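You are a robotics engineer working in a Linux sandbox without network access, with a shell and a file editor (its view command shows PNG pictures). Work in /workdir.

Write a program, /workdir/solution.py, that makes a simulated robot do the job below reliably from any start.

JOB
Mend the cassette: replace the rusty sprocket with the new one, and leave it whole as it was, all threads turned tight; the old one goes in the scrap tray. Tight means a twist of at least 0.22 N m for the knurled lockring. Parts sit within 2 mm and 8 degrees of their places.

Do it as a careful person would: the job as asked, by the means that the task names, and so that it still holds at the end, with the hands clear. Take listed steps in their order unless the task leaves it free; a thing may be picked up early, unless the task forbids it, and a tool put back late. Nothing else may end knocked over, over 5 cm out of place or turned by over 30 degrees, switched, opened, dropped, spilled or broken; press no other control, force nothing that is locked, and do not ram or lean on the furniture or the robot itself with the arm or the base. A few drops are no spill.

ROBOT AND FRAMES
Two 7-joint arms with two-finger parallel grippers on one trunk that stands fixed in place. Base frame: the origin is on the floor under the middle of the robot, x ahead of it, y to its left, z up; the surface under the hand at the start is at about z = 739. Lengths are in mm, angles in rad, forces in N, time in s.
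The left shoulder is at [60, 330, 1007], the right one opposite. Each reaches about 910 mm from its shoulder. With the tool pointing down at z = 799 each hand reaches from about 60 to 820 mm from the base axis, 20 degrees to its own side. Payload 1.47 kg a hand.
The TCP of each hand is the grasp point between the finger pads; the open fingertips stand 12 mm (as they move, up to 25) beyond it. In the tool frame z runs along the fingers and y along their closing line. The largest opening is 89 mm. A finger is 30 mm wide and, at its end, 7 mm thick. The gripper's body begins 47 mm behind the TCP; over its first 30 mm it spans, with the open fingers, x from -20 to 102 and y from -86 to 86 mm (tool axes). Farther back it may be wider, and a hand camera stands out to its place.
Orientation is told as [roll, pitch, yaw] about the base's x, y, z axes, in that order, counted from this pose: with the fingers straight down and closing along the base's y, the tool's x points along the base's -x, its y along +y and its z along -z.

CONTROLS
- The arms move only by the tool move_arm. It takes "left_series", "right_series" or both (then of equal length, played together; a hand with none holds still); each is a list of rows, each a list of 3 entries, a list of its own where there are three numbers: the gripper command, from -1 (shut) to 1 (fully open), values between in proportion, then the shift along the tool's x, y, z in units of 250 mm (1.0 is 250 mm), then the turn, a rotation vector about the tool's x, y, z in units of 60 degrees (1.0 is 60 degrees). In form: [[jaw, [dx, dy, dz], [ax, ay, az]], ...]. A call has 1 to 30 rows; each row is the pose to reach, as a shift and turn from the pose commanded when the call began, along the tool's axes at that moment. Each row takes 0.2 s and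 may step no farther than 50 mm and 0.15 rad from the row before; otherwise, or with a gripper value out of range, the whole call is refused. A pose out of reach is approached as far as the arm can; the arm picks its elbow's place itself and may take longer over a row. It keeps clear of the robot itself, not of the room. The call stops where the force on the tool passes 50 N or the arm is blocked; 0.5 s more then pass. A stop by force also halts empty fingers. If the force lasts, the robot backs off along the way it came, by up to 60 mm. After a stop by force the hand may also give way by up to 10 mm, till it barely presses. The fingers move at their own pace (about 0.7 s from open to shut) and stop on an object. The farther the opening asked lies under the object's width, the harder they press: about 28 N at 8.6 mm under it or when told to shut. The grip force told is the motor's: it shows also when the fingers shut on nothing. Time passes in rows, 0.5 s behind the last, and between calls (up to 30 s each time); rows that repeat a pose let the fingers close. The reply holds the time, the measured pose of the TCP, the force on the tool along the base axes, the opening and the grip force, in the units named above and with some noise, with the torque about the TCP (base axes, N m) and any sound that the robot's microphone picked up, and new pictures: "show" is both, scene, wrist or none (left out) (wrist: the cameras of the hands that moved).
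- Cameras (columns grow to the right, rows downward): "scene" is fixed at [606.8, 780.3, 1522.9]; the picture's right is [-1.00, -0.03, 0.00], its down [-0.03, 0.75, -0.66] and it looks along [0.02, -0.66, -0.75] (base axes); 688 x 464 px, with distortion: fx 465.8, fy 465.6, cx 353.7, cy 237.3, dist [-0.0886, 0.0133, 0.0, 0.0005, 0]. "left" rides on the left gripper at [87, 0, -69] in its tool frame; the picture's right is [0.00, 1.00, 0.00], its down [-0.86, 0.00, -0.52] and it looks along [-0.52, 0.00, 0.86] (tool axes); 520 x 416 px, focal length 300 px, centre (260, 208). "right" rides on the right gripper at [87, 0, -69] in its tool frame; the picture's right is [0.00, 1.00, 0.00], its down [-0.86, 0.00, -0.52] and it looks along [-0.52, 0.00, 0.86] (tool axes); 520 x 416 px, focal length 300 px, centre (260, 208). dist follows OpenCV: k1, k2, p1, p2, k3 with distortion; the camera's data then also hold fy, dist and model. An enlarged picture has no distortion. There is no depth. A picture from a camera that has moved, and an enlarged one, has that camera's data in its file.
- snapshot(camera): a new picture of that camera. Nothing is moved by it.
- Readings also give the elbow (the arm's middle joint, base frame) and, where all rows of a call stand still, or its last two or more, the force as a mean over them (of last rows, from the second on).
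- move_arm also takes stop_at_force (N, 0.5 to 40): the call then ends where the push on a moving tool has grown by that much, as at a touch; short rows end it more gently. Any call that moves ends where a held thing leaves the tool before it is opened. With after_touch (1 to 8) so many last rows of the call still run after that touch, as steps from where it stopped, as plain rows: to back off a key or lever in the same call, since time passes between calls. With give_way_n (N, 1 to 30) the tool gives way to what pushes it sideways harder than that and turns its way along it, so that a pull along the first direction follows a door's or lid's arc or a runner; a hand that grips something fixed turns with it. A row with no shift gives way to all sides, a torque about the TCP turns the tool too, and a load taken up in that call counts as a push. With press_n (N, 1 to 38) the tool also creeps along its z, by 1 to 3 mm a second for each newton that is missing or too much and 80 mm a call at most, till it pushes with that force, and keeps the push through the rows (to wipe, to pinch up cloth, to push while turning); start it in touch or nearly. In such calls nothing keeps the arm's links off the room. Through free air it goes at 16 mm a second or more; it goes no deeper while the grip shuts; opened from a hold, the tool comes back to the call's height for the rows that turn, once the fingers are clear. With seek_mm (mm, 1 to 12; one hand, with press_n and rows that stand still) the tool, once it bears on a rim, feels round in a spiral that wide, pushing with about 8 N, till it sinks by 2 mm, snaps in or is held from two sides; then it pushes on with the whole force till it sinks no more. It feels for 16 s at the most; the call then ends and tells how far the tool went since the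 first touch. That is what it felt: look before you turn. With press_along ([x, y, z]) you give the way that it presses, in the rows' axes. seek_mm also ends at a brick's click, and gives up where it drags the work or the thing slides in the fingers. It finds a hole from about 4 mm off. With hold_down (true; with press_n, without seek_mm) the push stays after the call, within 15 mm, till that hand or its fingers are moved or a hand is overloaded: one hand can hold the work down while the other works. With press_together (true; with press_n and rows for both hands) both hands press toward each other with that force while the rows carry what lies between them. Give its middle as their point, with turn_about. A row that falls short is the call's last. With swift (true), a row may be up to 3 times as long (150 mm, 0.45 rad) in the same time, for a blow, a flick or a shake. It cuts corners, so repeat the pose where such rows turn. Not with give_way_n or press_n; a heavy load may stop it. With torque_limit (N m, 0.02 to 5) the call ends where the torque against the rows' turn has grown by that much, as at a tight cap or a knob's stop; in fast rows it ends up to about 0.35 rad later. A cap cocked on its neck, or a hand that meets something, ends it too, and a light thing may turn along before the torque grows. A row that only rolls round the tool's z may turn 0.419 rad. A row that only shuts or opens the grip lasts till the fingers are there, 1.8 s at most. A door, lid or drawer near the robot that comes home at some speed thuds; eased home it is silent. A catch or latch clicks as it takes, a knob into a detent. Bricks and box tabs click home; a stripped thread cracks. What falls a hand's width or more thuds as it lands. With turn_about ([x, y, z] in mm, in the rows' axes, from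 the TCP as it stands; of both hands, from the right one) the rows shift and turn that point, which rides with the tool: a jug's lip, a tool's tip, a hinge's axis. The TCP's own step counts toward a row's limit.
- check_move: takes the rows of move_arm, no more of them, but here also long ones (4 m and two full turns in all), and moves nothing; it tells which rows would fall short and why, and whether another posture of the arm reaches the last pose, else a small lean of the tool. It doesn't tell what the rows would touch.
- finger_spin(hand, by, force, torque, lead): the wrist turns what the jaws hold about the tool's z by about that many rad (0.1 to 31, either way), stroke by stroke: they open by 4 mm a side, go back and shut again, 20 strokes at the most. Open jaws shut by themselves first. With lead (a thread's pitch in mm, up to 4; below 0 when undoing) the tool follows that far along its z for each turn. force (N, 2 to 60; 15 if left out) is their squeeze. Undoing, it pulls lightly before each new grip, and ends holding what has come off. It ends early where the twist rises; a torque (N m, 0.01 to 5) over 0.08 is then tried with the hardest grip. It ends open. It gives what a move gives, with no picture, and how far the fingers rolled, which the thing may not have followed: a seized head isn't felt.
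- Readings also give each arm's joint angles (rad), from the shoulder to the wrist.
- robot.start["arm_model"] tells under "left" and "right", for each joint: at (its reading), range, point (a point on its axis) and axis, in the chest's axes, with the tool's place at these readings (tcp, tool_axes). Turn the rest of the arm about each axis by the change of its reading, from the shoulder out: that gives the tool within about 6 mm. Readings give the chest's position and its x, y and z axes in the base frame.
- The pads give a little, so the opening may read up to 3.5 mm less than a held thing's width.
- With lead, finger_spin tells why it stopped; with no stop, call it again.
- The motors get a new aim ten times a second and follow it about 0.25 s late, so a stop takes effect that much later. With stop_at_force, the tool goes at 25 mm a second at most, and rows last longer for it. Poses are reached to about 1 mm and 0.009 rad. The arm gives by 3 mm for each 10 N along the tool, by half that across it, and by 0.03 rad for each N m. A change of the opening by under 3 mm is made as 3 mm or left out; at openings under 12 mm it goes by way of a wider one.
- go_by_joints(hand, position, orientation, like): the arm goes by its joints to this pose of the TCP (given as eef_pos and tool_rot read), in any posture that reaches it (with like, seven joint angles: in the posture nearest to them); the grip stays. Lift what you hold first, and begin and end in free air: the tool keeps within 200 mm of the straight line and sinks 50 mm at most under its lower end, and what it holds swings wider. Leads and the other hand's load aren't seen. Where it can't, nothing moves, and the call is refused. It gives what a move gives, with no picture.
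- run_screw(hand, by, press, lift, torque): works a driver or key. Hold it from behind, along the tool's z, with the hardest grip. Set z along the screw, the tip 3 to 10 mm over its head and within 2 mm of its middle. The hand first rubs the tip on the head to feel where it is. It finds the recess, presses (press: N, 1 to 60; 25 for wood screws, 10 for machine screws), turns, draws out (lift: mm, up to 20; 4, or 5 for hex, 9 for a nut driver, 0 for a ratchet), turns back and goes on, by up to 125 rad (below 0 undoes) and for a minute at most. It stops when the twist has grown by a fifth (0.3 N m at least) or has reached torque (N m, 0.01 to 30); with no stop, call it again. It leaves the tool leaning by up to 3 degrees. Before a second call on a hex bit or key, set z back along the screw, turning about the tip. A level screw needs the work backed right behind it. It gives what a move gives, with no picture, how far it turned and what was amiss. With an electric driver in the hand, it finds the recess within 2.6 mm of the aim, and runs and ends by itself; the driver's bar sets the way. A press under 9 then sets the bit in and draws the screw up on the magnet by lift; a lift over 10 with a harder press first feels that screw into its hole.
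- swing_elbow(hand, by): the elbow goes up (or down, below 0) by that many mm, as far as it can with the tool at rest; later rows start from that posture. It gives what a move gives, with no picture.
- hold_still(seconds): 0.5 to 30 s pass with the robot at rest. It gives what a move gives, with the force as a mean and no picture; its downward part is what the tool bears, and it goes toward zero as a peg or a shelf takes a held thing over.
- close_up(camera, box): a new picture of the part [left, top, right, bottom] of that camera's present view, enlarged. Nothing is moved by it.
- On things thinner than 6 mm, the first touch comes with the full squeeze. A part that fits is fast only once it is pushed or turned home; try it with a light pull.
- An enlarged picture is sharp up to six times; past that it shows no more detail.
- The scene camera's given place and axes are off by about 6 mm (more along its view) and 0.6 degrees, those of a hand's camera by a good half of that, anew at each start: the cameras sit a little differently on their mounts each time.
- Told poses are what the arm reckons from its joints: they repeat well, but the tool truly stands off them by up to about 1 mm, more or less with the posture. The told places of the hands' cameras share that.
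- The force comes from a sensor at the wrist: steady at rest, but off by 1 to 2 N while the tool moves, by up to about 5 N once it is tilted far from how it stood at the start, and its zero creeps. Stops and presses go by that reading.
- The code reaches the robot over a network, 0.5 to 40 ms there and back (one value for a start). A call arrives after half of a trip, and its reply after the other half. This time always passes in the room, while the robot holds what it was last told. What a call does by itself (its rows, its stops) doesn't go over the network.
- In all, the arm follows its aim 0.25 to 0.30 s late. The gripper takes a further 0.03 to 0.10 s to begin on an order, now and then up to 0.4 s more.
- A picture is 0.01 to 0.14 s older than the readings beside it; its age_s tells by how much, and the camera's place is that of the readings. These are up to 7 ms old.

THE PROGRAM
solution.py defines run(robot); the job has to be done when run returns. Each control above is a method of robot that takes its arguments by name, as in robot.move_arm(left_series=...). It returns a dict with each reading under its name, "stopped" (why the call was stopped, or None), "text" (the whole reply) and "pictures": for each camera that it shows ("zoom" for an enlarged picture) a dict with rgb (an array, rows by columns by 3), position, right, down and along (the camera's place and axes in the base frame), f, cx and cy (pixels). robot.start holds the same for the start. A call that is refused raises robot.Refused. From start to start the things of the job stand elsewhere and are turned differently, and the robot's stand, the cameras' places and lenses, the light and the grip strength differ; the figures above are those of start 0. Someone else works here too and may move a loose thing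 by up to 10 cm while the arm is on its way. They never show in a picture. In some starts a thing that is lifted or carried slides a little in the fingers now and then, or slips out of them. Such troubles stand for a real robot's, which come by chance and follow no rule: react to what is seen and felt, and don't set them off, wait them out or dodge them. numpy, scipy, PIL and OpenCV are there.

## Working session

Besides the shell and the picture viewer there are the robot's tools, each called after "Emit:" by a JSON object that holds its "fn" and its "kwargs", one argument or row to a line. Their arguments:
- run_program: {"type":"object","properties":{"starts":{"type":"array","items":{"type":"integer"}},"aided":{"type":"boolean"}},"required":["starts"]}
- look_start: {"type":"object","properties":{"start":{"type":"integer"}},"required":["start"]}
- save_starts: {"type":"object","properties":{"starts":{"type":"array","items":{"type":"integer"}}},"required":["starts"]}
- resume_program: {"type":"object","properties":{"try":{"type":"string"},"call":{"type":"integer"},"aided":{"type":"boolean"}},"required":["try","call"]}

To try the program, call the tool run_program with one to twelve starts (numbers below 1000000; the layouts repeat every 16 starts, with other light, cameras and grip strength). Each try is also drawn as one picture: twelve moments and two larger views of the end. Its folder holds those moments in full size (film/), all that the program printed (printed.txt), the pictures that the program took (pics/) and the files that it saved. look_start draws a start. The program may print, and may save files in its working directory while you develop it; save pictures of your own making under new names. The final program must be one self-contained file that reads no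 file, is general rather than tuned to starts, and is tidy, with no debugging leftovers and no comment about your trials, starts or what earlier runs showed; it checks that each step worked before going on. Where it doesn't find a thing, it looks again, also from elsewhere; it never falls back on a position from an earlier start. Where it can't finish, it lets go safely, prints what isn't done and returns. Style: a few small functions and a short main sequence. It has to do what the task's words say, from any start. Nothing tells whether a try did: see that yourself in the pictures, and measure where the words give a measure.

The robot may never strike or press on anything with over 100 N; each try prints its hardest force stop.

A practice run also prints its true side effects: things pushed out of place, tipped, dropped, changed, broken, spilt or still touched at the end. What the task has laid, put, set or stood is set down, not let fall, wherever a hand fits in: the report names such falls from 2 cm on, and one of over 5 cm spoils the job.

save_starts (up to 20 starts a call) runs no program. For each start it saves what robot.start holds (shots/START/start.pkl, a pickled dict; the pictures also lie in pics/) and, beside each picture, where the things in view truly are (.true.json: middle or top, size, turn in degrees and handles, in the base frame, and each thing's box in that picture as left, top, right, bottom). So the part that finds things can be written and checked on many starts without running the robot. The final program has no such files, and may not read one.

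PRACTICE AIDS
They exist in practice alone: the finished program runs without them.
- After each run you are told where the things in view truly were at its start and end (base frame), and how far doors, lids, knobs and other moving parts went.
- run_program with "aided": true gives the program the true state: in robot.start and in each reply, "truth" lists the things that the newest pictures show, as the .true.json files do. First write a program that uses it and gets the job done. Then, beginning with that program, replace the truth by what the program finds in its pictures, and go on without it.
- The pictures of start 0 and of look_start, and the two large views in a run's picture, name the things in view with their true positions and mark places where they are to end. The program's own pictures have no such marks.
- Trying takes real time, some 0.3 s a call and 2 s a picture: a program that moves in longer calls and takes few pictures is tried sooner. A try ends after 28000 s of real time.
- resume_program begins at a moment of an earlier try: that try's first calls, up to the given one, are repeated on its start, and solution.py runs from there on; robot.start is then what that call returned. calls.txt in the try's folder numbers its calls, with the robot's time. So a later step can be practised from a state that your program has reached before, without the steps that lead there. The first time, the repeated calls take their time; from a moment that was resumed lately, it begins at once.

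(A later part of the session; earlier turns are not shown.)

Emit:
{"fn": "run_program", "kwargs": {
  "starts": [105,110,101,112,113,114,115,116,117,118,119,120]
}}

```text
start 105: the program ran to its end; ended at 595 s after 425 calls; force stops 0; side effects: none; picture: runs/028_start105/film.png
truly, at the start (base frame, mm): riveted sprocket cluster middle [590.0, 284.0, 803.0], turned -81.0 degrees; sixteen tooth sprocket middle [590.0, 284.0, 812.0], turned -81.0 degrees; new sprocket middle [497.0, 610.0, 752.0], turned -31.0 degrees; thirteen tooth sprocket middle [590.0, 284.0, 822.0], turned -81.0 degrees; twelve tooth sprocket middle [590.0, 284.0, 826.0], turned -81.0 degrees; knurled lockring middle [590.0, 284.0, 830.0], turned -122.0 degrees; rusty sprocket middle [590.0, 284.0, 817.0], turned -81.0 degrees; scrap top [614.0, 36.0, 739.0], turned -52.0 degrees; scrap tray middle [614.0, 36.0, 750.0], turned -52.0 degrees; sprocket board middle [557.0, 527.0, 745.0], turned -81.0 degrees; cassette stand middle [590.0, 284.0, 782.0], turned -81.0 degrees; club jersey middle [778.0, -182.0, 770.0], its own corners (two of the hem, then the upper outer ends) [[698.0, -190.0, 737.0], [770.0, -160.0, 736.0], [810.0, -277.0, 736.0], [707.0, -119.0, 738.0]], the middle of its top edge [877.0, -220.0, 737.0], 17% lying open
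truly, at the end (base frame, mm): riveted sprocket cluster middle [590.0, 284.0, 803.0], turned -81.0 degrees; sixteen tooth sprocket middle [590.0, 284.0, 812.0], turned -81.0 degrees; new sprocket middle [590.0, 284.0, 817.0], turned -82.0 degrees; thirteen tooth sprocket middle [590.0, 284.0, 821.0], turned -81.0 degrees; twelve tooth sprocket middle [590.0, 284.0, 826.0], turned -82.0 degrees; knurled lockring middle [590.0, 284.0, 829.0], turned -27.0 degrees; rusty sprocket middle [613.0, 37.0, 740.0], turned -28.0 degrees; scrap top [614.0, 36.0, 739.0], turned -52.0 degrees; cassette stand middle [590.0, 284.0, 782.0], turned -81.0 degrees; sprocket board middle [557.0, 527.0, 745.0], turned -81.0 degrees; cassette leaflet middle [831.0, 368.0, 868.0], turned -89.0 degrees; scrap tray middle [614.0, 36.0, 750.0], turned -52.0 degrees
The cassette is mended and tight.

start 110: the program ran to its end; ended at 631 s after 443 calls; force stops 0; side effects: none; picture: runs/028_start110/film.png
truly, at the start (base frame, mm): riveted sprocket cluster middle [586.0, 100.0, 808.0], turned -87.0 degrees; sixteen tooth sprocket middle [586.0, 100.0, 816.0], turned -87.0 degrees; new sprocket middle [530.0, 431.0, 760.0], turned -37.0 degrees; thirteen tooth sprocket middle [586.0, 100.0, 825.0], turned -87.0 degrees; twelve tooth sprocket middle [586.0, 100.0, 829.0], turned -87.0 degrees; knurled lockring middle [586.0, 100.0, 832.0], turned -87.0 degrees; rusty sprocket middle [586.0, 100.0, 820.0], turned -87.0 degrees; scrap top [558.0, -123.0, 747.0], turned -98.0 degrees; scrap tray middle [558.0, -123.0, 759.0], turned -98.0 degrees; cassette stand middle [586.0, 100.0, 788.0], turned -87.0 degrees; sprocket board middle [578.0, 344.0, 752.0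], turned -87.0 degrees; club jersey middle [725.0, -384.0, 778.0], its own corners (two of the hem, then the upper outer ends) [[645.0, -383.0, 745.0], [720.0, -361.0, 744.0], [747.0, -481.0, 744.0], [661.0, -314.0, 746.0]], the middle of its top edge [820.0, -431.0, 744.0], 17% lying open
truly, at the end (base frame, mm): riveted sprocket cluster middle [586.0, 100.0, 808.0], turned -87.0 degrees; sixteen tooth sprocket middle [586.0, 99.0, 816.0], turned -87.0 degrees; new sprocket middle [586.0, 99.0, 820.0], turned -87.0 degrees; thirteen tooth sprocket middle [586.0, 100.0, 825.0], turned -87.0 degrees; twelve tooth sprocket middle [586.0, 100.0, 829.0], turned -88.0 degrees; knurled lockring middle [586.0, 100.0, 832.0], turned -169.0 degrees; rusty sprocket middle [556.0, -124.0, 748.0], turned -42.0 degrees; scrap top [558.0, -123.0, 747.0], turned -98.0 degrees; cassette stand middle [586.0, 100.0, 788.0], turned -87.0 degrees; sprocket board middle [578.0, 345.0, 752.0], turned -87.0 degrees; scrap tray middle [558.0, -123.0, 759.0], turned -98.0 degrees; cassette leaflet middle [864.0, 132.0, 876.0], turned -91.0 degrees
Mishap with the upper spacer: the upper spacer is not squarely in the fingers.
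The cassette is mended and tight.

start 101: the program ran to its end; ended at 738 s after 480 calls; force stops 0; side effects: none; picture: runs/028_start101/film.png
truly, at the start (base frame, mm): riveted sprocket cluster middle [681.0, 86.0, 811.0], turned -82.0 degrees; sixteen tooth sprocket middle [681.0, 86.0, 820.0], turned -82.0 degrees; new sprocket middle [594.0, 415.0, 761.0], turned -32.0 degrees; thirteen tooth sprocket middle [681.0, 86.0, 829.0], turned -82.0 degrees; twelve tooth sprocket middle [681.0, 86.0, 834.0], turned -82.0 degrees; knurled lockring middle [681.0, 86.0, 838.0], turned -114.0 degrees; rusty sprocket middle [681.0, 86.0, 824.0], turned -82.0 degrees; scrap top [749.0, -67.0, 746.0], turned -79.0 degrees; cassette stand middle [681.0, 86.0, 790.0], turned -82.0 degrees; sprocket board middle [652.0, 329.0, 753.0], turned -82.0 degrees
truly, at the end (base frame, mm): riveted sprocket cluster middle [681.0, 86.0, 811.0], turned -82.0 degrees; sixteen tooth sprocket middle [681.0, 86.0, 820.0], turned -82.0 degrees; new sprocket middle [681.0, 86.0, 825.0], turned -82.0 degrees; thirteen tooth sprocket middle [681.0, 86.0, 829.0], turned -82.0 degrees; twelve tooth sprocket middle [681.0, 86.0, 834.0], turned -82.0 degrees; knurled lockring middle [681.0, 86.0, 837.0], turned 122.0 degrees; rusty sprocket middle [748.0, -68.0, 747.0], turned -31.0 degrees; scrap top [749.0, -67.0, 746.0], turned -79.0 degrees; cassette stand middle [681.0, 86.0, 790.0], turned -82.0 degrees; sprocket board middle [654.0, 330.0, 753.0], turned -81.0 degrees; scrap tray middle [749.0, -67.0, 757.0], turned -79.0 degrees; cassette leaflet middle [956.0, 160.0, 875.0], turned -78.0 degrees
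Mishap with the lockring: the part slipped out of the fingers.
Mishap with the lower spacer: the lower spacer is not squarely in the fingers.
Mishap with the lower spacer: the fingers do not get round the lower spacer.
The cassette is mended and tight.

start 112: the program ran to its end; ended at 585 s after 403 calls; force stops 0; side effects: none; picture: runs/028_start112/film.png
truly, at the start (base frame, mm): riveted sprocket cluster middle [734.0, 104.0, 805.0], turned -101.0 degrees; sixteen tooth sprocket middle [734.0, 104.0, 813.0], turned -101.0 degrees; new sprocket middle [759.0, 444.0, 756.0], turned -51.0 degrees; thirteen tooth sprocket middle [734.0, 104.0, 822.0], turned -101.0 degrees; twelve tooth sprocket middle [734.0, 104.0, 827.0], turned -101.0 degrees; knurled lockring middle [734.0, 104.0, 831.0], turned -54.0 degrees; rusty sprocket middle [734.0, 104.0, 817.0], turned -101.0 degrees; scrap top [658.0, -85.0, 743.0], turned -103.0 degrees; scrap tray middle [658.0, -85.0, 754.0], turned -103.0 degrees
truly, at the end (base frame, mm): riveted sprocket cluster middle [734.0, 104.0, 805.0], turned -101.0 degrees; sixteen tooth sprocket middle [734.0, 104.0, 813.0], turned -101.0 degrees; new sprocket middle [734.0, 104.0, 817.0], turned -101.0 degrees; thirteen tooth sprocket middle [734.0, 104.0, 822.0], turned -101.0 degrees; twelve tooth sprocket middle [734.0, 104.0, 827.0], turned -101.0 degrees; knurled lockring middle [734.0, 104.0, 829.0], turned 101.0 degrees; rusty sprocket middle [657.0, -84.0, 744.0], turned -35.0 degrees; scrap top [658.0, -85.0, 743.0], turned -103.0 degrees; cassette stand middle [734.0, 104.0, 785.0], turned -101.0 degrees; scrap tray middle [658.0, -85.0, 754.0], turned -103.0 degrees; sprocket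 board middle [788.0, 343.0, 748.0], turned -101.0 degrees; cassette leaflet middle [959.0, 60.0, 871.0], turned -105.0 degrees
The cassette is mended and tight.

start 113: the program ran to its end; ended at 553 s after 390 calls; force stops 0; side effects: none; picture: runs/028_start113/film.png
truly, at the start (base frame, mm): riveted sprocket cluster middle [694.0, 75.0, 798.0], turned -99.0 degrees; sixteen tooth sprocket middle [694.0, 75.0, 806.0], turned -99.0 degrees; new sprocket middle [709.0, 406.0, 748.0], turned -49.0 degrees; thirteen tooth sprocket middle [694.0, 75.0, 816.0], turned -99.0 degrees; twelve tooth sprocket middle [694.0, 75.0, 821.0], turned -99.0 degrees; knurled lockring middle [694.0, 75.0, 824.0], turned 157.0 degrees; rusty sprocket middle [694.0, 75.0, 811.0], turned -99.0 degrees; scrap top [638.0, -166.0, 734.0], turned -123.0 degrees
truly, at the end (base frame, mm): riveted sprocket cluster middle [694.0, 75.0, 798.0], turned -99.0 degrees; sixteen tooth sprocket middle [694.0, 75.0, 806.0], turned -99.0 degrees; new sprocket middle [694.0, 75.0, 811.0], turned -99.0 degrees; thirteen tooth sprocket middle [694.0, 75.0, 816.0], turned -99.0 degrees; twelve tooth sprocket middle [694.0, 75.0, 821.0], turned -100.0 degrees; knurled lockring middle [694.0, 75.0, 824.0], turned -166.0 degrees; rusty sprocket middle [637.0, -167.0, 735.0], turned -41.0 degrees; scrap top [638.0, -166.0, 734.0], turned -123.0 degrees; cassette stand middle [694.0, 75.0, 777.0], turned -99.0 degrees; sprocket board middle [737.0, 316.0, 740.0], turned -99.0 degrees; cassette leaflet middle [900.0, 26.0, 863.0], turned -100.0 degrees; scrap tray middle [638.0, -166.0, 744.0], turned -123.0 degrees
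The cassette is mended and tight.

start 114: the program ran to its end; ended at 547 s after 377 calls; force stops 0; side effects: none; picture: runs/028_start114/film.png
truly, at the start (base frame, mm): riveted sprocket cluster middle [667.0, 125.0, 803.0], turned -98.0 degrees; sixteen tooth sprocket middle [667.0, 125.0, 810.0], turned -98.0 degrees; new sprocket middle [677.0, 458.0, 754.0], turned -48.0 degrees; thirteen tooth sprocket middle [667.0, 125.0, 820.0], turned -98.0 degrees; twelve tooth sprocket middle [667.0, 125.0, 824.0], turned -98.0 degrees; knurled lockring middle [667.0, 125.0, 828.0], turned 162.0 degrees; rusty sprocket middle [667.0, 125.0, 815.0], turned -98.0 degrees; scrap top [636.0, -118.0, 741.0], turned -97.0 degrees; cassette stand middle [667.0, 125.0, 783.0], turned -98.0 degrees; sprocket board middle [708.0, 367.0, 747.0], turned -98.0 degrees; scrap tray middle [636.0, -118.0, 751.0], turned -97.0 degrees
truly, at the end (base frame, mm): riveted sprocket cluster middle [667.0, 125.0, 803.0], turned -98.0 degrees; sixteen tooth sprocket middle [667.0, 125.0, 810.0], turned -98.0 degrees; new sprocket middle [667.0, 125.0, 815.0], turned -98.0 degrees; thirteen tooth sprocket middle [667.0, 125.0, 820.0], turned -99.0 degrees; twelve tooth sprocket middle [667.0, 125.0, 824.0], turned -100.0 degrees; knurled lockring middle [667.0, 125.0, 827.0], turned -52.0 degrees; rusty sprocket middle [634.0, -118.0, 742.0], turned -38.0 degrees; scrap top [636.0, -118.0, 741.0], turned -97.0 degrees; cassette stand middle [667.0, 125.0, 783.0], turned -98.0 degrees; sprocket board middle [708.0, 367.0, 747.0], turned -99.0 degrees; scrap tray middle [636.0, -118.0, 751.0], turned -97.0 degrees; cassette leaflet middle [919.0, 91.0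, 870.0], turned -109.0 degrees
The cassette is mended and tight.

start 115: the program ran to its end; ended at 603 s after 408 calls; force stops 0; side effects: none; picture: runs/028_start115/film.png
truly, at the start (base frame, mm): riveted sprocket cluster middle [687.0, 69.0, 803.0], turned -101.0 degrees; sixteen tooth sprocket middle [688.0, 69.0, 811.0], turned -101.0 degrees; new sprocket middle [716.0, 410.0, 753.0], turned -51.0 degrees; spacer ring middle [688.0, 69.0, 819.0], turned -101.0 degrees; thirteen tooth sprocket middle [688.0, 69.0, 821.0], turned -101.0 degrees; spacer ring middle [688.0, 69.0, 824.0], turned -101.0 degrees; twelve tooth sprocket middle [688.0, 69.0, 826.0], turned -101.0 degrees; knurled lockring middle [687.0, 69.0, 829.0], turned -101.0 degrees; rusty sprocket middle [688.0, 69.0, 816.0], turned -101.0 degrees; scrap top [670.0, -109.0, 738.0], turned -127.0 degrees; red towel middle [799.0, 608.0, 750.0], its own corners [[825.0, 544.0, 735.0], [893.0, 607.0, 735.0], [716.0, 652.0, 735.0], [705.0, 491.0, 735.0]], 35% lying open
truly, at the end (base frame, mm): riveted sprocket cluster middle [688.0, 69.0, 803.0], turned -101.0 degrees; sixteen tooth sprocket middle [688.0, 69.0, 811.0], turned -101.0 degrees; new sprocket middle [688.0, 69.0, 816.0], turned -101.0 degrees; spacer ring middle [688.0, 69.0, 819.0], turned -90.0 degrees; thirteen tooth sprocket middle [688.0, 69.0, 821.0], turned -101.0 degrees; spacer ring middle [688.0, 69.0, 824.0], turned -90.0 degrees; twelve tooth sprocket middle [688.0, 69.0, 826.0], turned -102.0 degrees; knurled lockring middle [688.0, 69.0, 829.0], turned 59.0 degrees; rusty sprocket middle [672.0, -109.0, 739.0], turned -36.0 degrees; scrap top [671.0, -109.0, 738.0], turned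 -127.0 degrees; cassette stand middle [688.0, 69.0, 782.0], turned -101.0 degrees; scrap tray middle [671.0, -109.0, 748.0], turned -127.0 degrees; sprocket board middle [740.0, 309.0, 745.0], turned -101.0 degrees; cassette leaflet middle [964.0, 21.0, 867.0], turned -108.0 degrees
The cassette is mended and tight.

start 116: the program ran to its end; ended at 588 s after 414 calls; force stops 0; side effects: none; picture: runs/028_start116/film.png
truly, at the start (base frame, mm): riveted sprocket cluster middle [635.0, 166.0, 798.0], turned -81.0 degrees; sixteen tooth sprocket middle [635.0, 166.0, 806.0], turned -81.0 degrees; new sprocket middle [537.0, 495.0, 749.0], turned -31.0 degrees; thirteen tooth sprocket middle [635.0, 166.0, 815.0], turned -81.0 degrees; twelve tooth sprocket middle [635.0, 166.0, 820.0], turned -81.0 degrees; knurled lockring middle [635.0, 166.0, 823.0], turned 91.0 degrees; rusty sprocket middle [635.0, 166.0, 810.0], turned -81.0 degrees; scrap top [628.0, -45.0, 736.0], turned -60.0 degrees; sprocket board middle [600.0, 409.0, 741.0], turned -81.0 degrees; cassette stand middle [635.0, 166.0, 778.0], turned -81.0 degrees; red towel middle [552.0, 710.0, 748.0], its own corners [[599.0, 659.0, 733.0], [640.0, 742.0, 733.0], [459.0, 723.0, 733.0], [504.0, 568.0, 733.0]], 35% lying open; scrap tray middle [628.0, -45.0, 748.0], turned -60.0 degrees
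truly, at the end (base frame, mm): riveted sprocket cluster middle [634.0, 166.0, 798.0], turned -81.0 degrees; sixteen tooth sprocket middle [635.0, 166.0, 806.0], turned -81.0 degrees; new sprocket middle [635.0, 166.0, 810.0], turned -81.0 degrees; thirteen tooth sprocket middle [635.0, 166.0, 815.0], turned -80.0 degrees; twelve tooth sprocket middle [635.0, 166.0, 820.0], turned -82.0 degrees; knurled lockring middle [635.0, 166.0, 822.0], turned -110.0 degrees; rusty sprocket middle [627.0, -46.0, 737.0], turned -33.0 degrees; scrap top [628.0, -45.0, 736.0], turned -60.0 degrees; cassette stand middle [635.0, 166.0, 778.0], turned -81.0 degrees; sprocket board middle [599.0, 408.0, 741.0], turned -81.0 degrees; cassette leaflet middle [864.0, 253.0, 865.0], turned -87.0 degrees; scrap tray middle [628.0, -45.0, 748.0], turned -60.0 degrees
The cassette is mended and tight.

start 117: the program ran to its end; ended at 649 s after 453 calls; force stops 0; side effects: none; picture: runs/028_start117/film.png
truly, at the start (base frame, mm): riveted sprocket cluster middle [681.0, 86.0, 811.0], turned -82.0 degrees; sixteen tooth sprocket middle [681.0, 86.0, 820.0], turned -82.0 degrees; new sprocket middle [594.0, 415.0, 761.0], turned -32.0 degrees; thirteen tooth sprocket middle [681.0, 86.0, 829.0], turned -82.0 degrees; twelve tooth sprocket middle [681.0, 86.0, 834.0], turned -82.0 degrees; knurled lockring middle [681.0, 86.0, 838.0], turned -114.0 degrees; rusty sprocket middle [681.0, 86.0, 824.0], turned -82.0 degrees; scrap top [749.0, -67.0, 746.0], turned -79.0 degrees
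truly, at the end (base frame, mm): riveted sprocket cluster middle [681.0, 86.0, 811.0], turned -82.0 degrees; sixteen tooth sprocket middle [681.0, 86.0, 820.0], turned -82.0 degrees; new sprocket middle [681.0, 86.0, 825.0], turned -82.0 degrees; thirteen tooth sprocket middle [681.0, 86.0, 829.0], turned -83.0 degrees; twelve tooth sprocket middle [681.0, 86.0, 834.0], turned -83.0 degrees; knurled lockring middle [681.0, 86.0, 837.0], turned -119.0 degrees; rusty sprocket middle [749.0, -65.0, 747.0], turned -30.0 degrees; scrap top [749.0, -67.0, 746.0], turned -79.0 degrees; cassette stand middle [681.0, 86.0, 790.0], turned -82.0 degrees; sprocket board middle [652.0, 329.0, 753.0], turned -82.0 degrees; scrap tray middle [749.0, -67.0, 757.0], turned -79.0 degrees; cassette leaflet middle [956.0, 160.0, 875.0], turned -78.0 degrees
Mishap with the lower spacer: the lower spacer is not squarely in the fingers.
The cassette is mended and tight.

start 118: the program ran to its end; ended at 625 s after 416 calls; force stops 0; side effects: none; picture: runs/028_start118/film.png
truly, at the start (base frame, mm): riveted sprocket cluster middle [646.0, 105.0, 802.0], turned -83.0 degrees; sixteen tooth sprocket middle [646.0, 105.0, 810.0], turned -83.0 degrees; new sprocket middle [563.0, 425.0, 756.0], turned -33.0 degrees; thirteen tooth sprocket middle [646.0, 105.0, 820.0], turned -83.0 degrees; twelve tooth sprocket middle [646.0, 105.0, 824.0], turned -83.0 degrees; knurled lockring middle [646.0, 105.0, 827.0], turned -83.0 degrees; rusty sprocket middle [646.0, 105.0, 815.0], turned -83.0 degrees; scrap top [654.0, -80.0, 741.0], turned -109.0 degrees; cassette stand middle [646.0, 105.0, 782.0], turned -83.0 degrees; sprocket board middle [620.0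, 349.0, 747.0], turned -83.0 degrees; scrap tray middle [654.0, -80.0, 752.0], turned -109.0 degrees
truly, at the end (base frame, mm): riveted sprocket cluster middle [646.0, 105.0, 802.0], turned -83.0 degrees; sixteen tooth sprocket middle [646.0, 105.0, 810.0], turned -83.0 degrees; new sprocket middle [646.0, 105.0, 815.0], turned -83.0 degrees; thirteen tooth sprocket middle [646.0, 105.0, 820.0], turned -83.0 degrees; twelve tooth sprocket middle [646.0, 105.0, 824.0], turned -84.0 degrees; knurled lockring middle [646.0, 105.0, 827.0], turned 55.0 degrees; rusty sprocket middle [654.0, -79.0, 742.0], turned -34.0 degrees; scrap top [654.0, -80.0, 741.0], turned -109.0 degrees; cassette stand middle [646.0, 105.0, 782.0], turned -83.0 degrees; sprocket board middle [621.0, 349.0, 747.0], turned -83.0 degrees; scrap tray middle [654.0, -80.0, 752.0], turned -109.0 degrees; cassette leaflet middle [879.0, 153.0, 870.0], turned -86.0 degrees
The cassette is mended and tight.

start 119: the program ran to its end; ended at 555 s after 380 calls; force stops 0; side effects: none; picture: runs/028_start119/film.png
truly, at the start (base frame, mm): riveted sprocket cluster middle [713.0, 83.0, 815.0], turned -96.0 degrees; sixteen tooth sprocket middle [713.0, 83.0, 823.0], turned -96.0 degrees; new sprocket middle [710.0, 422.0, 763.0], turned -46.0 degrees; thirteen tooth sprocket middle [713.0, 83.0, 833.0], turned -96.0 degrees; twelve tooth sprocket middle [713.0, 83.0, 838.0], turned -96.0 degrees; knurled lockring middle [713.0, 83.0, 841.0], turned -176.0 degrees; rusty sprocket middle [713.0, 83.0, 828.0], turned -96.0 degrees; scrap top [670.0, -91.0, 749.0], turned -115.0 degrees; scrap tray middle [670.0, -91.0, 759.0], turned -115.0 degrees; cassette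 stand middle [713.0, 83.0, 793.0], turned -96.0 degrees
truly, at the end (base frame, mm): riveted sprocket cluster middle [713.0, 83.0, 815.0], turned -96.0 degrees; sixteen tooth sprocket middle [713.0, 83.0, 823.0], turned -96.0 degrees; new sprocket middle [713.0, 83.0, 828.0], turned -96.0 degrees; thirteen tooth sprocket middle [713.0, 83.0, 833.0], turned -97.0 degrees; twelve tooth sprocket middle [713.0, 83.0, 838.0], turned -97.0 degrees; knurled lockring middle [713.0, 83.0, 841.0], turned -61.0 degrees; rusty sprocket middle [671.0, -90.0, 750.0], turned -35.0 degrees; scrap top [670.0, -91.0, 749.0], turned -115.0 degrees; cassette stand middle [713.0, 83.0, 793.0], turned -96.0 degrees; scrap tray middle [670.0, -91.0, 759.0], turned -115.0 degrees; sprocket board middle [746.0, 326.0, 755.0], turned -96.0 degrees; cassette leaflet middle [929.0, 101.0, 878.0], turned -97.0 degrees
The cassette is mended and tight.

start 120: the program ran to its end; ended at 601 s after 400 calls; force stops 0; side effects: none; picture: runs/028_start120/film.png
truly, at the start (base frame, mm): riveted sprocket cluster middle [709.0, 121.0, 798.0], turned -78.0 degrees; sixteen tooth sprocket middle [709.0, 121.0, 806.0], turned -78.0 degrees; new sprocket middle [604.0, 437.0, 750.0], turned -28.0 degrees; thirteen tooth sprocket middle [709.0, 121.0, 816.0], turned -78.0 degrees; twelve tooth sprocket middle [709.0, 121.0, 820.0], turned -78.0 degrees; knurled lockring middle [709.0, 121.0, 824.0], turned -125.0 degrees; rusty sprocket middle [709.0, 121.0, 811.0], turned -78.0 degrees; scrap top [754.0, -95.0, 735.0], turned -49.0 degrees; sprocket board middle [664.0, 362.0, 742.0], turned -78.0 degrees
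truly, at the end (base frame, mm): riveted sprocket cluster middle [709.0, 121.0, 798.0], turned -78.0 degrees; sixteen tooth sprocket middle [709.0, 121.0, 806.0], turned -78.0 degrees; new sprocket middle [709.0, 121.0, 811.0], turned -78.0 degrees; thirteen tooth sprocket middle [709.0, 121.0, 815.0], turned -78.0 degrees; twelve tooth sprocket middle [709.0, 121.0, 820.0], turned -79.0 degrees; knurled lockring middle [709.0, 121.0, 823.0], turned -21.0 degrees; rusty sprocket middle [753.0, -94.0, 736.0], turned -10.0 degrees; scrap top [754.0, -95.0, 735.0], turned -49.0 degrees; cassette stand middle [709.0, 121.0, 777.0], turned -78.0 degrees; sprocket board middle [664.0, 362.0, 742.0], turned -78.0 degrees; scrap tray middle [754.0, -95.0, 745.0], turned -49.0 degrees; cassette leaflet middle [995.0, 149.0, 864.0], turned -84.0 degrees
The cassette is mended and tight.
```

```bash
cd /workdir; for r in runs/028_*; do echo -n "${r:9}: "; grep -h '^tight' $r/log.txt | tr '\n' ' '; grep -h '^proud' $r/log.txt | awk '{printf " %s",$NF}'; echo -n " | over"; grep -h '^overhang' $r/log.txt | awk '{printf " %.1f/%.1f",$2,$3}'; echo -n " | gaps "; grep -c '^gap' $r/log.txt | tr '\n' ' '; grep -c '^levered' $r/log.txt; done; for s in 110 117; do echo == $s; grep -n -B22 -A6 '^MISHAP' runs/028_start$s/log.txt | cut -c1-190; done
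```

```text
start101: tight 3 4 0.36 0.01  0.1 0.13 0.01 -0.03 | over 5.5/11.3 -0.1/6.3 2.8/6.3 0.1/1.4 2.9/4.1 -4.9/1.5 | gaps 7 1
start105: tight 3 3 0.34 -0.04  -0.12 0.15 -0.12 -0.23 | over 5.6/11.3 -0.1/6.3 2.4/6.3 0.1/1.4 2.4/4.1 -5.0/1.5 | gaps 7 1
start110: tight 3 3 0.34 0.0  0.04 0.36 -0.14 -0.14 | over 4.7/11.3 -0.3/6.3 3.3/6.3 -0.4/1.4 2.7/4.1 -4.7/1.5 | gaps 6 1
start112: tight 3 5 0.4 -0.01  0.37 0.28 -0.15 0.09 | over 6.2/11.3 -0.7/6.3 3.1/6.3 -0.8/1.4 1.7/4.1 -5.2/1.5 | gaps 7 1
start113: tight 2 1 0.35 -0.02  -0.01 0.12 0.08 -0.2 | over 5.6/11.3 0.1/6.3 3.0/6.3 0.0/1.4 2.3/4.1 -4.8/1.5 | gaps 7 1
start114: tight 2 1 0.33 -0.02  0.23 -0.1 -0.3 -0.23 | over 5.9/11.3 -0.4/6.3 2.2/6.3 -0.1/1.4 2.0/4.1 -5.6/1.5 | gaps 7 1
start115: tight 3 0 0.41 0.01  0.14 0.34 0.15 0.03 | over 5.4/11.3 0.0/6.3 2.9/6.3 -0.1/1.4 3.1/4.1 -4.9/1.5 | gaps 10 1
start116: tight 2 4 0.42 0.01  0.13 0.14 0.06 -0.26 | over 7.8/11.3 -0.1/6.3 2.4/6.3 0.2/1.4 2.9/4.1 -5.0/1.5 | gaps 7 2
start117: tight 3 7 0.33 0.03  0.02 0.03 0.14 -0.29 | over 5.2/11.3 -0.0/6.3 3.5/6.3 0.1/1.4 2.5/4.1 -4.3/1.5 | gaps 8 1
start118: tight 3 3 0.32 0.0  0.12 0.25 0.01 -0.17 | over 8.9/11.3 0.1/6.3 2.2/6.3 -0.1/1.4 2.2/4.1 -4.7/1.5 | gaps 13 1
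start119: tight 2 3 0.36 -0.01  -0.17 -0.07 -0.31 -0.28 | over 6.1/11.3 0.2/6.3 3.1/6.3 0.1/1.4 2.6/4.1 -5.2/1.5 | gaps 7 1
start120: tight 2 3 0.32 -0.05  0.11 -0.11 -0.07 -0.3 | over 5.7/11.3 0.0/6.3 2.1/6.3 -0.2/1.4 2.9/4.1 -5.3/1.5 | gaps 6 1
== 110
383-gap 13 tooth sprocket 0.6 [0.69 0.07 0.15] 0.06 [-0.3 -0.5  0.3]
384-released 13 tooth sprocket [586.14  99.2  823.68] 81.08
385-      t=419.1 [585.6  99.6 843.5] yaw=93.2 w=60.8 [-0.1  0.3 -0.1] Tz=0.0 [ 0.7  0.5 -1.2]  
386-      t=420.1 [585.   99.8 865.4] yaw=93.2 w=60.8 [-0.2  0.3 -0.2] Tz=-0.01 [ 0.7  0.5 -1.2]  
387-      t=421.3 [585.5  98.9 859.5] yaw=93.2 w=36.9 [-0.1  0.2 -0.2] Tz=0.0 [ 0.7  0.5 -1.2]  
388-      t=424.4 [585.9  98.7 849.7] yaw=93.2 w=36.9 [-0.1  0.3  0.9] Tz=0.0 [ 0.7  0.5 -1.2] {'stop_at_force': 3} stopped in row 13 : F
389-      t=425.5 [586.1  98.7 849.6] yaw=93.2 w=37.2 [-1.3  1.1  4.8] Tz=0.0 [ 0.7  0.5 -1.2]  
390-   felt 825.48 [-1.3  1.1  4.8]
391-proud 13 tooth sprocket 0.36
392-      t=426.4 [586.1  98.4 872.2] yaw=93.1 w=36.9 [0.1 0.2 0.3] Tz=0.0 [ 0.7  0.5 -1.2]  
393-STATE 10 upper spacer parked -> hub t=426.4
394-      t=427.8 [585.8  99.3 881.3] yaw=93.1 w=88.3 [ 0.2  0.3 -0.2] Tz=0.0 [ 0.7  0.4 -1.2]  
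395-      t=429.3 [439.1 -13.9 881.2] yaw=89.9 w=88.3 [0.1 0.5 0.1] Tz=0.0 [ 0.9  0.2 -0.9]  
396-      t=430.7 [438.7 -13.9 810.2] yaw=89.8 w=88.3 [-0.2  0.1 -0.2] Tz=0.0 [ 0.9  0.4 -0.9]  
397-   picture 43
398-sight upper spacer 0.94 [438.98 -14.44 742.54] [-0.12 -0.06  0.78] -90.14 0.21 -0.13 False [0.94]
399-      t=432.2 [438.3 -13.9 773.2] yaw=89.8 w=44.0 [ 0.   0.4 -0.1] Tz=-0.01 [ 0.9  0.4 -0.9]  
400-      t=433.2 [438.6 -14.8 773.1] yaw=89.8 w=44.0 [-0.1  0.3  0. ] Tz=-0.01 [ 0.9  0.4 -0.9]  
401-      t=435.6 [439.1 -15.  766.1] yaw=89.8 w=44.0 [-0.2  0.1  0.3] Tz=0.0 [ 0.9  0.5 -0.9] {'stop_at_force': 3} stopped in row 10 : F
402-      t=436.6 [439.1 -14.9 766.1] yaw=89.8 w=44.0 [-0.2  0.1  0.1] Tz=-0.01 [ 0.9  0.5 -0.9]  
403-depth [ 0.46  0.12 -0.68]
404-      t=437.7 [439.4 -14.9 766.5] yaw=89.8 w=0.0 [-1.   0.6  2.9] Tz=0.0 [ 0.9  0.5 -0.9]  
405:MISHAP upper spacer the upper spacer is not squarely in the fingers
406-STATE 11 upper spacer parked -> hub t=437.7
407-      t=440.7 [441.1 -14.7 767.3] yaw=90.0 w=9.6 [1.6 0.  3.3] Tz=-0.02 [ 0.9  0.5 -0.9]  
408-      t=442.3 [439.  -13.8 878.9] yaw=89.8 w=9.9 [ 0.   0.3 -0.2] Tz=0.0 [ 0.9  0.2 -0.9]  
409-      t=443.7 [438.9 -14.7 811.2] yaw=89.9 w=88.7 [ 0.1 -0.1 -0.2] Tz=0.0 [ 0.9  0.4 -0.9]  
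410-   picture 44
411-sight upper spacer 0.0 [426.54 -36.67 743.37] [-12.45 -22.23   0.82] -90.14 0.81 -0.23 False [0.]
== 117
312-      t=361.2 [681.5  86.4 849.7] yaw=53.1 w=39.6 [-0.4  0.6  0.6] Tz=-0.01 [ 0.3  0.8 -1.8] {'stop_at_force': 3} stopped in row 18 : F
313-      t=362.4 [681.8  86.2 849.5] yaw=53.1 w=39.9 [-1.8  1.4  4.1] Tz=-0.01 [ 0.3  0.8 -1.8]  
314-   felt 825.64 [-1.8  1.4  4.1]
315-proud new sprocket 0.02
316-      t=364.0 [680.6  87.2 870.4] yaw=53.2 w=39.6 [-0.1  0.3  0.2] Tz=0.0 [ 0.3  0.8 -1.8]  
317-STATE 8 lower spacer parked -> hub t=364.0
318-      t=364.9 [681.   86.5 885.9] yaw=53.2 w=88.8 [-0.5  0.3  0.5] Tz=-0.01 [ 0.3  0.8 -1.8]  
319-      t=366.4 [523.9 156.8 886.5] yaw=90.5 w=88.8 [-0.6  0.4  0.1] Tz=0.0 [ 0.3  0.2 -1.2]  
320-      t=368.6 [524.8 155.4 811.6] yaw=90.3 w=88.8 [-0.3  0.4  0.5] Tz=0.0 [ 0.3  0.3 -1.2]  
321-   picture 37
322-sight lower spacer 0.98 [524.81 156.04 742.43] [-0.2   0.41 -0.82] -89.51 0.49 -0.21 False [0.98]
323-      t=370.0 [524.2 156.6 772.3] yaw=90.3 w=46.5 [-0.2  0.1  0.6] Tz=-0.01 [ 0.3  0.4 -1.2]  
324-      t=371.0 [524.7 155.5 772.7] yaw=90.3 w=46.5 [-0.2  0.4  0.4] Tz=-0.01 [ 0.3  0.4 -1.2]  
325-      t=371.9 [524.8 155.5 772.7] yaw=90.8 w=46.5 [-0.4  0.3  0.1] Tz=-0.01 [ 0.3  0.4 -1.2]  
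326-      t=372.9 [525.7 156.2 772.4] yaw=90.8 w=46.5 [-0.5  0.4  0.3] Tz=-0.01 [ 0.3  0.4 -1.2]  
327-      t=373.8 [524.3 156.2 772.6] yaw=90.3 w=46.5 [-0.7  0.3  0.5] Tz=0.0 [ 0.3  0.4 -1.2]  
328-      t=374.8 [524.3 156.3 772.6] yaw=90.3 w=46.5 [-0.6  0.3  0.4] Tz=0.0 [ 0.3  0.4 -1.2]  
329-      t=375.7 [525.7 156.3 772.5] yaw=90.3 w=46.5 [-0.5  0.2  0. ] Tz=0.0 [ 0.3  0.4 -1.2]  
330-      t=378.2 [525.5 156.1 766. ] yaw=90.3 w=46.5 [-0.3  0.4  0.9] Tz=0.0 [ 0.3  0.4 -1.2] {'stop_at_force': 3} stopped in row 10 : F
331-      t=379.1 [525.6 156.1 766. ] yaw=90.3 w=46.5 [-0.3  0.4  0.4] Tz=0.0 [ 0.3  0.4 -1.2]  
332-depth [-0.06  0.79 -0.44]
333-      t=380.3 [525.3 155.7 766.8] yaw=90.6 w=0.0 [-2.2  0.5  4.2] Tz=-0.01 [ 0.3  0.4 -1.2]  
334:MISHAP lower spacer the lower spacer is not squarely in the fingers
335-STATE 9 lower spacer parked -> hub t=380.3
336-      t=383.6 [525.5 155.7 767.8] yaw=90.7 w=9.6 [0.6 0.5 2.2] Tz=0.0 [ 0.3  0.4 -1.2]  
337-      t=385.2 [524.9 155.9 885.1] yaw=90.6 w=9.9 [-0.5  0.3  0.1] Tz=0.0 [ 0.2  0.2 -1.2]  
338-      t=386.5 [525.3 156.3 810.4] yaw=90.6 w=88.8 [-0.2  0.1  0.4] Tz=0.01 [ 0.2  0.3 -1.2]  
339-   picture 38
340-sight lower spacer 0.0 [510.11 173.9  742.53] [-14.7   17.86   0.1 ] -89.53 2.18 -0.26 False [0.]
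```

```bash
cd /workdir && for s in 110 117 101; do echo == $s; ./lg 028_start$s 170 | grep -v '^stand\|mark\|felt\|^spot' | awk '/MISHAP/{n=16} n>0{print; n--}'; done; grep -n -B7 '^MISHAP' runs/028_start101/log.txt | cut -c1-170; echo; grep -h -B4 '^grasped [a-z]* spacer' runs/028_*/log.txt runs/026_*/log.txt | awk '/^ +t=/{l=$0; gsub(/[][]/," ",l); split(l,a," "); z[++k]=a[4]; f[k]=a[9]} /^depth/{l=$0; gsub(/[][]/," ",l); split(l,a," "); d=a[4]} /^grasped/{ if(z[k]<800) printf "%s/%s/%s/%s  ", f[k-1], f[k], d, $4}'
```

```text
== 110
MISHAP upper spacer the upper spacer is not squarely in the fingers
STATE 11 upper spacer parked -> hub t=437.7
sight upper spacer 0.0 [426.54 -36.67 743.37] [-12.45 -22.23   0.82] -90.14 0.81 -0.23 False [0.]
sight upper spacer 0.0 [426.54 -36.67 743.37] [-12.45 -22.23   0.82] -90.14 0.81 -0.23 True [0.]
scan 0.83 [437.6  -73.49 744.47] 0.0
sight upper spacer 0.94 [437.99 -73.24 742.8 ] [ 0.38  0.25 -1.67] 0.01 0.85 -0.16 False [0.94]
plan -0.62 90.01 0.0 0.0
depth [ 0.21 -0.06 -0.65]
grasped upper spacer 40.76 [-1.03  0.36 24.09] [-0.9  0.   2.9]
held upper spacer 0.86 [-0.76  0.01 24.77] [ 0.27 -0.35  0.68] [-0.22 -0.34 -0.  ]
overhang -0.42 1.42
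gap upper spacer 0.6 [ 0.46  0.16 -0.3 ] 87.54 [0.3 0.  0.4]
released upper spacer [585.71  98.77 824.82] 82.21
STATE 12 12 tooth sprocket parked -> hub t=486.9
sight 12 tooth sprocket 0.77 [426.06  75.34 751.12] [-0.55  0.48 -2.  ] -89.9 0.3 0.09 False [0.77 0.58]
depth [-0.05  0.54 -0.36]
== 117
MISHAP lower spacer the lower spacer is not squarely in the fingers
STATE 9 lower spacer parked -> hub t=380.3
sight lower spacer 0.0 [510.11 173.9  742.53] [-14.7   17.86   0.1 ] -89.53 2.18 -0.26 False [0.]
sight lower spacer 0.0 [510.11 173.9  742.53] [-14.7   17.86   0.1 ] -89.53 2.18 -0.26 True [0.]
scan 0.93 [519.35 213.17 744.74] 0.0
sight lower spacer 0.98 [519.03 212.54 742.55] [-0.32 -0.63 -2.18] 0.0 0.49 -0.22 False [0.98]
plan -0.7 90.0 0.0 0.0
depth [ 0.47 -0.14 -0.16]
grasped lower spacer 41.04 [-0.01  0.67 24.15] [ 0.  -0.8  3.2]
held lower spacer 0.91 [-0.32  0.16 24.02] [-0.31 -0.51 -0.13] [ 0.11 -0.48 -0.01]
overhang -0.03 6.34
gap lower spacer 0.6 [ 0.26 -0.23 -0.14] 81.92 [ 0.3 -0.7  0.6]
released lower spacer [681.34  86.23 825.48] 82.73
STATE 10 13 tooth sprocket parked -> hub t=423.8
sight 13 tooth sprocket 0.81 [557.46 -20.   745.68] [-0.45  0.23 -0.8 ] -90.21 0.15 0.03 False [0.81 0.68]
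depth [-0.2   0.34 -0.48]
== 101
MISHAP lockring the part slipped out of the fingers
STATE 2 lockring astray -> parked t=189.6
sight lockring 0.21 [646.24  77.8  754.65] [21.73  2.12  3.2 ] 2.94 28.05 -0.23 True [0.21 0.14]
scan 0.81 [575.62 104.28 744.53] 0.0
sight lockring 0.72 [575.55 105.32 745.37] [-0.07  1.04  0.85] 0.9 6.66 -0.11 True [0.72 0.38]
plan -1.52 -156.64 13.66 0.3
depth [ 0.07  0.1  -1.08]
grasped lockring 40.42 [-13.8   -0.21  23.26] [-0.6 -0.5  3.4]
held lockring 0.35 [-13.02  -0.13  24.88] [0.77 0.08 1.63] [-0.83  0.95 -0.28]
held lockring 0.57 [-12.89   0.67  25.88] [0.91 0.88 2.62] [-5.13  4.38 -1.21]
released lockring [523.88  41.01 743.57] 1.02
STATE 3 12 tooth sprocket hub -> parked t=260.0
depth [ 0.3  -0.45 -0.11]
grasped 12 tooth sprocket 51.33 [-0.25 -0.08 20.5 ] [0.8 0.5 0.9]
sight lockring 0.68 [523.94  40.75 742.99] [ 0.07 -0.27 -0.58] -111.54 0.92 -0.22 False [0.68 0.33]
held 12 tooth sprocket 0.76 [-0.22 -0.05 20.59] [0.03 0.03 0.09] [-0.38 -0.22  0.09]
MISHAP lower spacer the lower spacer is not squarely in the fingers
STATE 10 lower spacer parked -> hub t=434.3
sight lower spacer 0.0 [525.7  112.11 741.66] [ -0.82 -22.11   0.06] -89.85 0.8 -0.21 False [0.]
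sight lower spacer 0.0 [525.7  112.11 741.66] [ -0.82 -22.11   0.06] -89.85 0.8 -0.21 True [0.]
scan 0.75 [543.01 217.41 744.53] 0.0
sight lower spacer 0.96 [543.54 217.96 742.06] [ 0.53  0.54 -2.46] -0.0 0.25 -0.17 False [0.96]
plan -0.76 90.0 0.0 0.0
depth [ 0.16 -0.26  6.11]
MISHAP lower spacer the fingers do not get round the lower spacer
STATE 11 lower spacer astray -> hub t=463.4
sight lower spacer 0.96 [543.53 218.26 742.1 ] [-0.01  0.3   0.04] 0.05 0.21 -0.17 True [0.96]
plan -0.82 157.55 0.0 0.0
depth [-0.03 -0.16 -0.23]
grasped lower spacer 40.82 [-0.07  0.25 24.2 ] [1.  0.  2.9]
held lower spacer 0.91 [-0.03 -0.1  24.15] [ 0.04 -0.35 -0.05] [-0.12 -0.52  0.  ]
released lower spacer [442.19  91.26 744.35] 1.8
STATE 12 lower spacer parked -> hub t=509.0
sight lower spacer 0.96 [442.02  91.77 742.01] [-0.17  0.51 -2.33] -67.9 0.31 -0.17 False [0.96]
depth [-0.04 -0.55 -0.24]
grasped lower spacer 40.82 [-0.11  0.48 24.49] [-1.   0.4  3.2]
held lower spacer 0.88 [ 0.25 -0.09 24.14] [ 0.36 -0.57 -0.34] [-0.18 -0.44 -0.  ]
overhang -0.1 6.34
gap lower spacer 0.6 [ 0.63 -0.39  0.01] 14.18 [-0.2  0.   0.2]
released lower spacer [681.29  85.16 825.06] 82.51
130-      t=179.3 [680.7  85.4 863.1] yaw=9.9 w=39.6 [0.7 0.6 0.9] Tz=-0.01 [ 0.1  0.9 -2.4]  
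131-      t=181.8 [680.9  85.8 863.4] yaw=167.9 w=39.6 [0.  0.6 3.7] Tz=0.01 [0.4 0.8 0.2]  
132-      t=184.4 [680.7  86.1 863.4] yaw=-34.4 w=39.6 [0.6 0.5 3.8] Tz=0.0 [0.7 0.9 2.7]  
133-      t=186.2 [680.4  86.1 871.4] yaw=-34.7 w=39.6 [0.4 0.8 0.4] Tz=0.01 [0.7 0.8 2.7] {'stop_at_force': 4} 
134-unscrewed 2
135-      t=187.0 [680.2  85.8 886.3] yaw=-34.7 w=39.6 [-0.2  0.7 -0.2] Tz=0.01 [0.7 0.8 2.7]  
136-      t=189.6 [624.3  75.5 885.4] yaw=-117.0 w=0.0 [0.5 0.4 0.7] Tz=0.01 [0.6 0.6 1.4]  stopped in row 11 : the held thing left the tool
137:MISHAP lockring the part slipped out of the fingers
--
351-   picture 41
352-sight lower spacer 0.96 [526.52 134.22 741.6 ] [-0.11 -0.52 -0.95] -89.85 0.33 -0.18 False [0.96]
353-      t=429.6 [527.  134.2 771.7] yaw=90.3 w=46.0 [-0.4  0.5  0.8] Tz=-0.01 [ 0.3  0.4 -1.1]  
354-      t=432.2 [526.8 134.1 765.8] yaw=90.3 w=46.0 [-0.2  0.   1.7] Tz=0.01 [ 0.3  0.4 -1.1] {'stop_at_force': 3} stopped in row 10 : F
355-      t=433.1 [526.8 134.1 765.8] yaw=90.3 w=46.0 [-0.1 -0.2  1.3] Tz=0.01 [ 0.3  0.4 -1.1]  
356-depth [0.12 0.28 0.17]
357-      t=434.3 [526.9 133.5 766.5] yaw=90.4 w=0.0 [-1.2  0.8  5.5] Tz=0.02 [ 0.3  0.4 -1.1]  
358:MISHAP lower spacer the lower spacer is not squarely in the fingers
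--
377-      t=458.1 [543.7 217.3 772.6] yaw=89.9 w=46.0 [0.4 0.1 0.4] Tz=0.02 [ 0.1  0.4 -1.3] {'stop_at_force': 4} 
378-      t=459.3 [543.9 217.2 773.1] yaw=89.9 w=46.0 [-0.7  0.3  1.4] Tz=0.02 [ 0.1  0.4 -1.3]  
379-      t=460.3 [543.  218.7 773.2] yaw=89.9 w=46.0 [ 0.2 -0.2  0.6] Tz=0.0 [ 0.1  0.4 -1.3]  
380-      t=461.2 [543.7 217.9 773.2] yaw=89.9 w=46.0 [-0.1  0.4  0.5] Tz=0.0 [ 0.1  0.4 -1.3]  
381-      t=462.5 [543.8 217.5 772.6] yaw=89.9 w=46.0 [ 0.  -0.1  0.9] Tz=0.01 [ 0.1  0.4 -1.3] {'stop_at_force': 3} stopped in row 3 : F
382-      t=463.4 [543.7 217.7 772. ] yaw=89.9 w=46.0 [0.2 0.4 0.8] Tz=0.01 [ 0.1  0.4 -1.3]  
383-depth [ 0.16 -0.26  6.11]
384:MISHAP lower spacer the fingers do not get round the lower spacer

1./2.9/-0.23/40.82  1.1/3.2/-0.24/40.82  1.1/3.3/-0.48/40.82  0.7/3.8/-0.02/40.3  0.8/3./-0.78/40.3  0.3/2.7/-0.01/40.76  0./2.9/-0.65/40.76  0.3/2.3/0.25/40.83  0.4/3.1/0.48/40.83  0.7/3.1/-0.32/40.52  0.9/3.1/-0.13/40.52  0.4/2.8/-0.11/40.79  0.5/2.7/-0.59/40.79  0.8/3.1/-0.21/40.74  1.5/3.6/-0.72/40.74  0.4/3.4/-0.63/40.43  0.6/2.8/-0.29/40.43  0.8/3.2/-0.16/41.04  0.9/4.4/-0.56/40.74  0.2/2.4/-0.48/40.73  0.4/2.7/-0.94/40.73  0.4/2.2/-0.94/40.53  0.5/2.7/-0.56/40.53  0.2/2.5/-0.73/40.55  0.4/3.2/-0.69/40.55  0.6/3./0.29/40.28  0.3/2.7/-0.44/40.28  1.3/3.8/0.03/40.86  3.3/3.6/-0.18/40.86  0.4/2.8/-0.26/40.78  0.8/2.6/-0.51/40.78  0.1/2.6/-0.35/41.11  0.5/2.8/0.12/40.81  0.7/5.5/-0.71/40.39  0.5/3.5/-0.63/40.39  -0.1/2.6/-0.55/40.5  0.2/2.8/-0.66/40.5  2.3/2.6/-0.12/40.82  0.4/2.6/-0.77/40.29  0.2/2.2/-0.87/40.59  0./2.2/-0.83/40.59  1.1/3.2/-0.57/40.57  0.4/3.1/-0.59/40.57  0.4/2.9/-0.94/40.5  0.5/3./-0.66/40.5  
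```

```bash
cd /workdir && ls runs/028_start117 | grep -v '^v[0-9]\|^state' ; grep -n -m1 -B12 '^MISHAP' runs/026_start110/log.txt | cut -c1-170; ./lg 026_start110 | grep 'lower' | head -8; ./lg 026_start109 | grep 'lockring\|new' | head -14; echo; grep -l 'MISHAP.*not squarely' runs/*/log.txt | tr '\n' ' '
```

```text
calls.txt
film
film.png
log.txt
pics
printed.txt
solution.py
370-   picture 42
371-scan 0.8 [491.   158.2  744.57] 0.0
372-   contrast 0.3
373-      t=391.6 [490.6 157.6 881.2] yaw=90.1 w=88.7 [ 0.2  0.4 -0.2] Tz=0.0 [ 0.6  0.1 -1.2]  
374-      t=392.8 [490.6 157.9 881. ] yaw=90.1 w=88.7 [0.2 0.1 0. ] Tz=-0.01 [ 0.6  0.1 -1.2]  
375-   picture 43
376-sight lower spacer 0.93 [492.84 156.68 743.04] [ 1.84 -1.53 -1.53] 0.0 0.99
377-   contrast 0.4
378-      t=394.9 [492.8 156.9 774.9] yaw=90.1 w=43.7 [-1.1  0.4  4. ] Tz=0.02 [ 0.5  0.3 -1.2]  
379-      t=396.1 [493.  157.  774.9] yaw=90.1 w=43.7 [-0.4 -0.2  1.7] Tz=-0.01 [ 0.5  0.3 -1.2] {'stop_at_force': 3} stopped in row 4 : F
380-      t=397.3 [492.4 156.5 774.9] yaw=90.2 w=43.1 [-1.3  0.5  3.2] Tz=-0.01 [ 0.5  0.3 -1.2]  
381-depth [-0.44 -0.18  7.62]
382:MISHAP lower spacer the fingers do not get round the lower spacer
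STATE 5 lower spacer hub -> parked t=269.6
grasped lower spacer 40.77 [-0.41  0.24 23.99] [-0.3  0.5  2.7]
held lower spacer 0.87 [-0.8  -0.02 23.89] [-0.4  -0.27 -0.1 ] [-0.07 -0.25 -0.  ]
released lower spacer [442.03 170.38 743.21] 0.5
STATE 8 lower spacer parked -> hub t=367.3
sight lower spacer 0.07 [462.89 175.15 747.33] [20.86  4.77  4.12] -90.92 1.76
sight lower spacer 0.19 [627.    54.11 758.43] [  4.17 -25.54   0.77] 0.37 16.17
sight lower spacer 0.93 [492.84 156.68 743.04] [ 1.84 -1.53 -1.53] 0.0 0.99
sight new sprocket 0.63 [565.96 421.7  766.99] [ 0.62 -1.97  2.64] -5.25 0.31
STATE 1 lockring hub -> parked t=92.2
grasped lockring 40.57 [ 0.23 -0.14 28.97] [0.  0.  0.2]
held lockring 0.49 [ 0.75 -0.07 27.17] [ 1.17  0.01 -1.54] [-0.01 -0.09 -0.01]
MISHAP lockring the part slipped out of the fingers
STATE 2 lockring astray -> parked t=178.0
sight lockring 0.69 [506.8   68.58 750.36] [ 3.08  1.39 -7.2 ] 0.01 1.71
grasped lockring 40.57 [-0.57  0.13 22.74] [ 1.  -0.5  2.2]
held lockring 0.49 [ 0.21 -0.18 23.65] [ 0.78 -0.31  0.91] [-0.06  0.03 -0.01]
released lockring [533.98  -4.93 749.46] 0.61
sight lockring 0.64 [533.73  -4.48 749.51] [-0.25  0.44  0.05] 44.93 1.44
STATE 8 new sprocket peg -> hub t=346.4
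sight new sprocket 0.69 [566.32 421.41 767.21] [ 0.36 -0.29  0.22] -30.94 0.11
grasped new sprocket 59.15 [ 0.11  0.39 16.59] [0.2 0.1 0.4]

runs/024_start0/log.txt runs/026_start110/log.txt runs/027_start10/log.txt runs/027_start5/log.txt runs/027_start6/log.txt runs/028_start101/log.txt runs/028_start110/log.txt runs/028_start117/log.txt 
```

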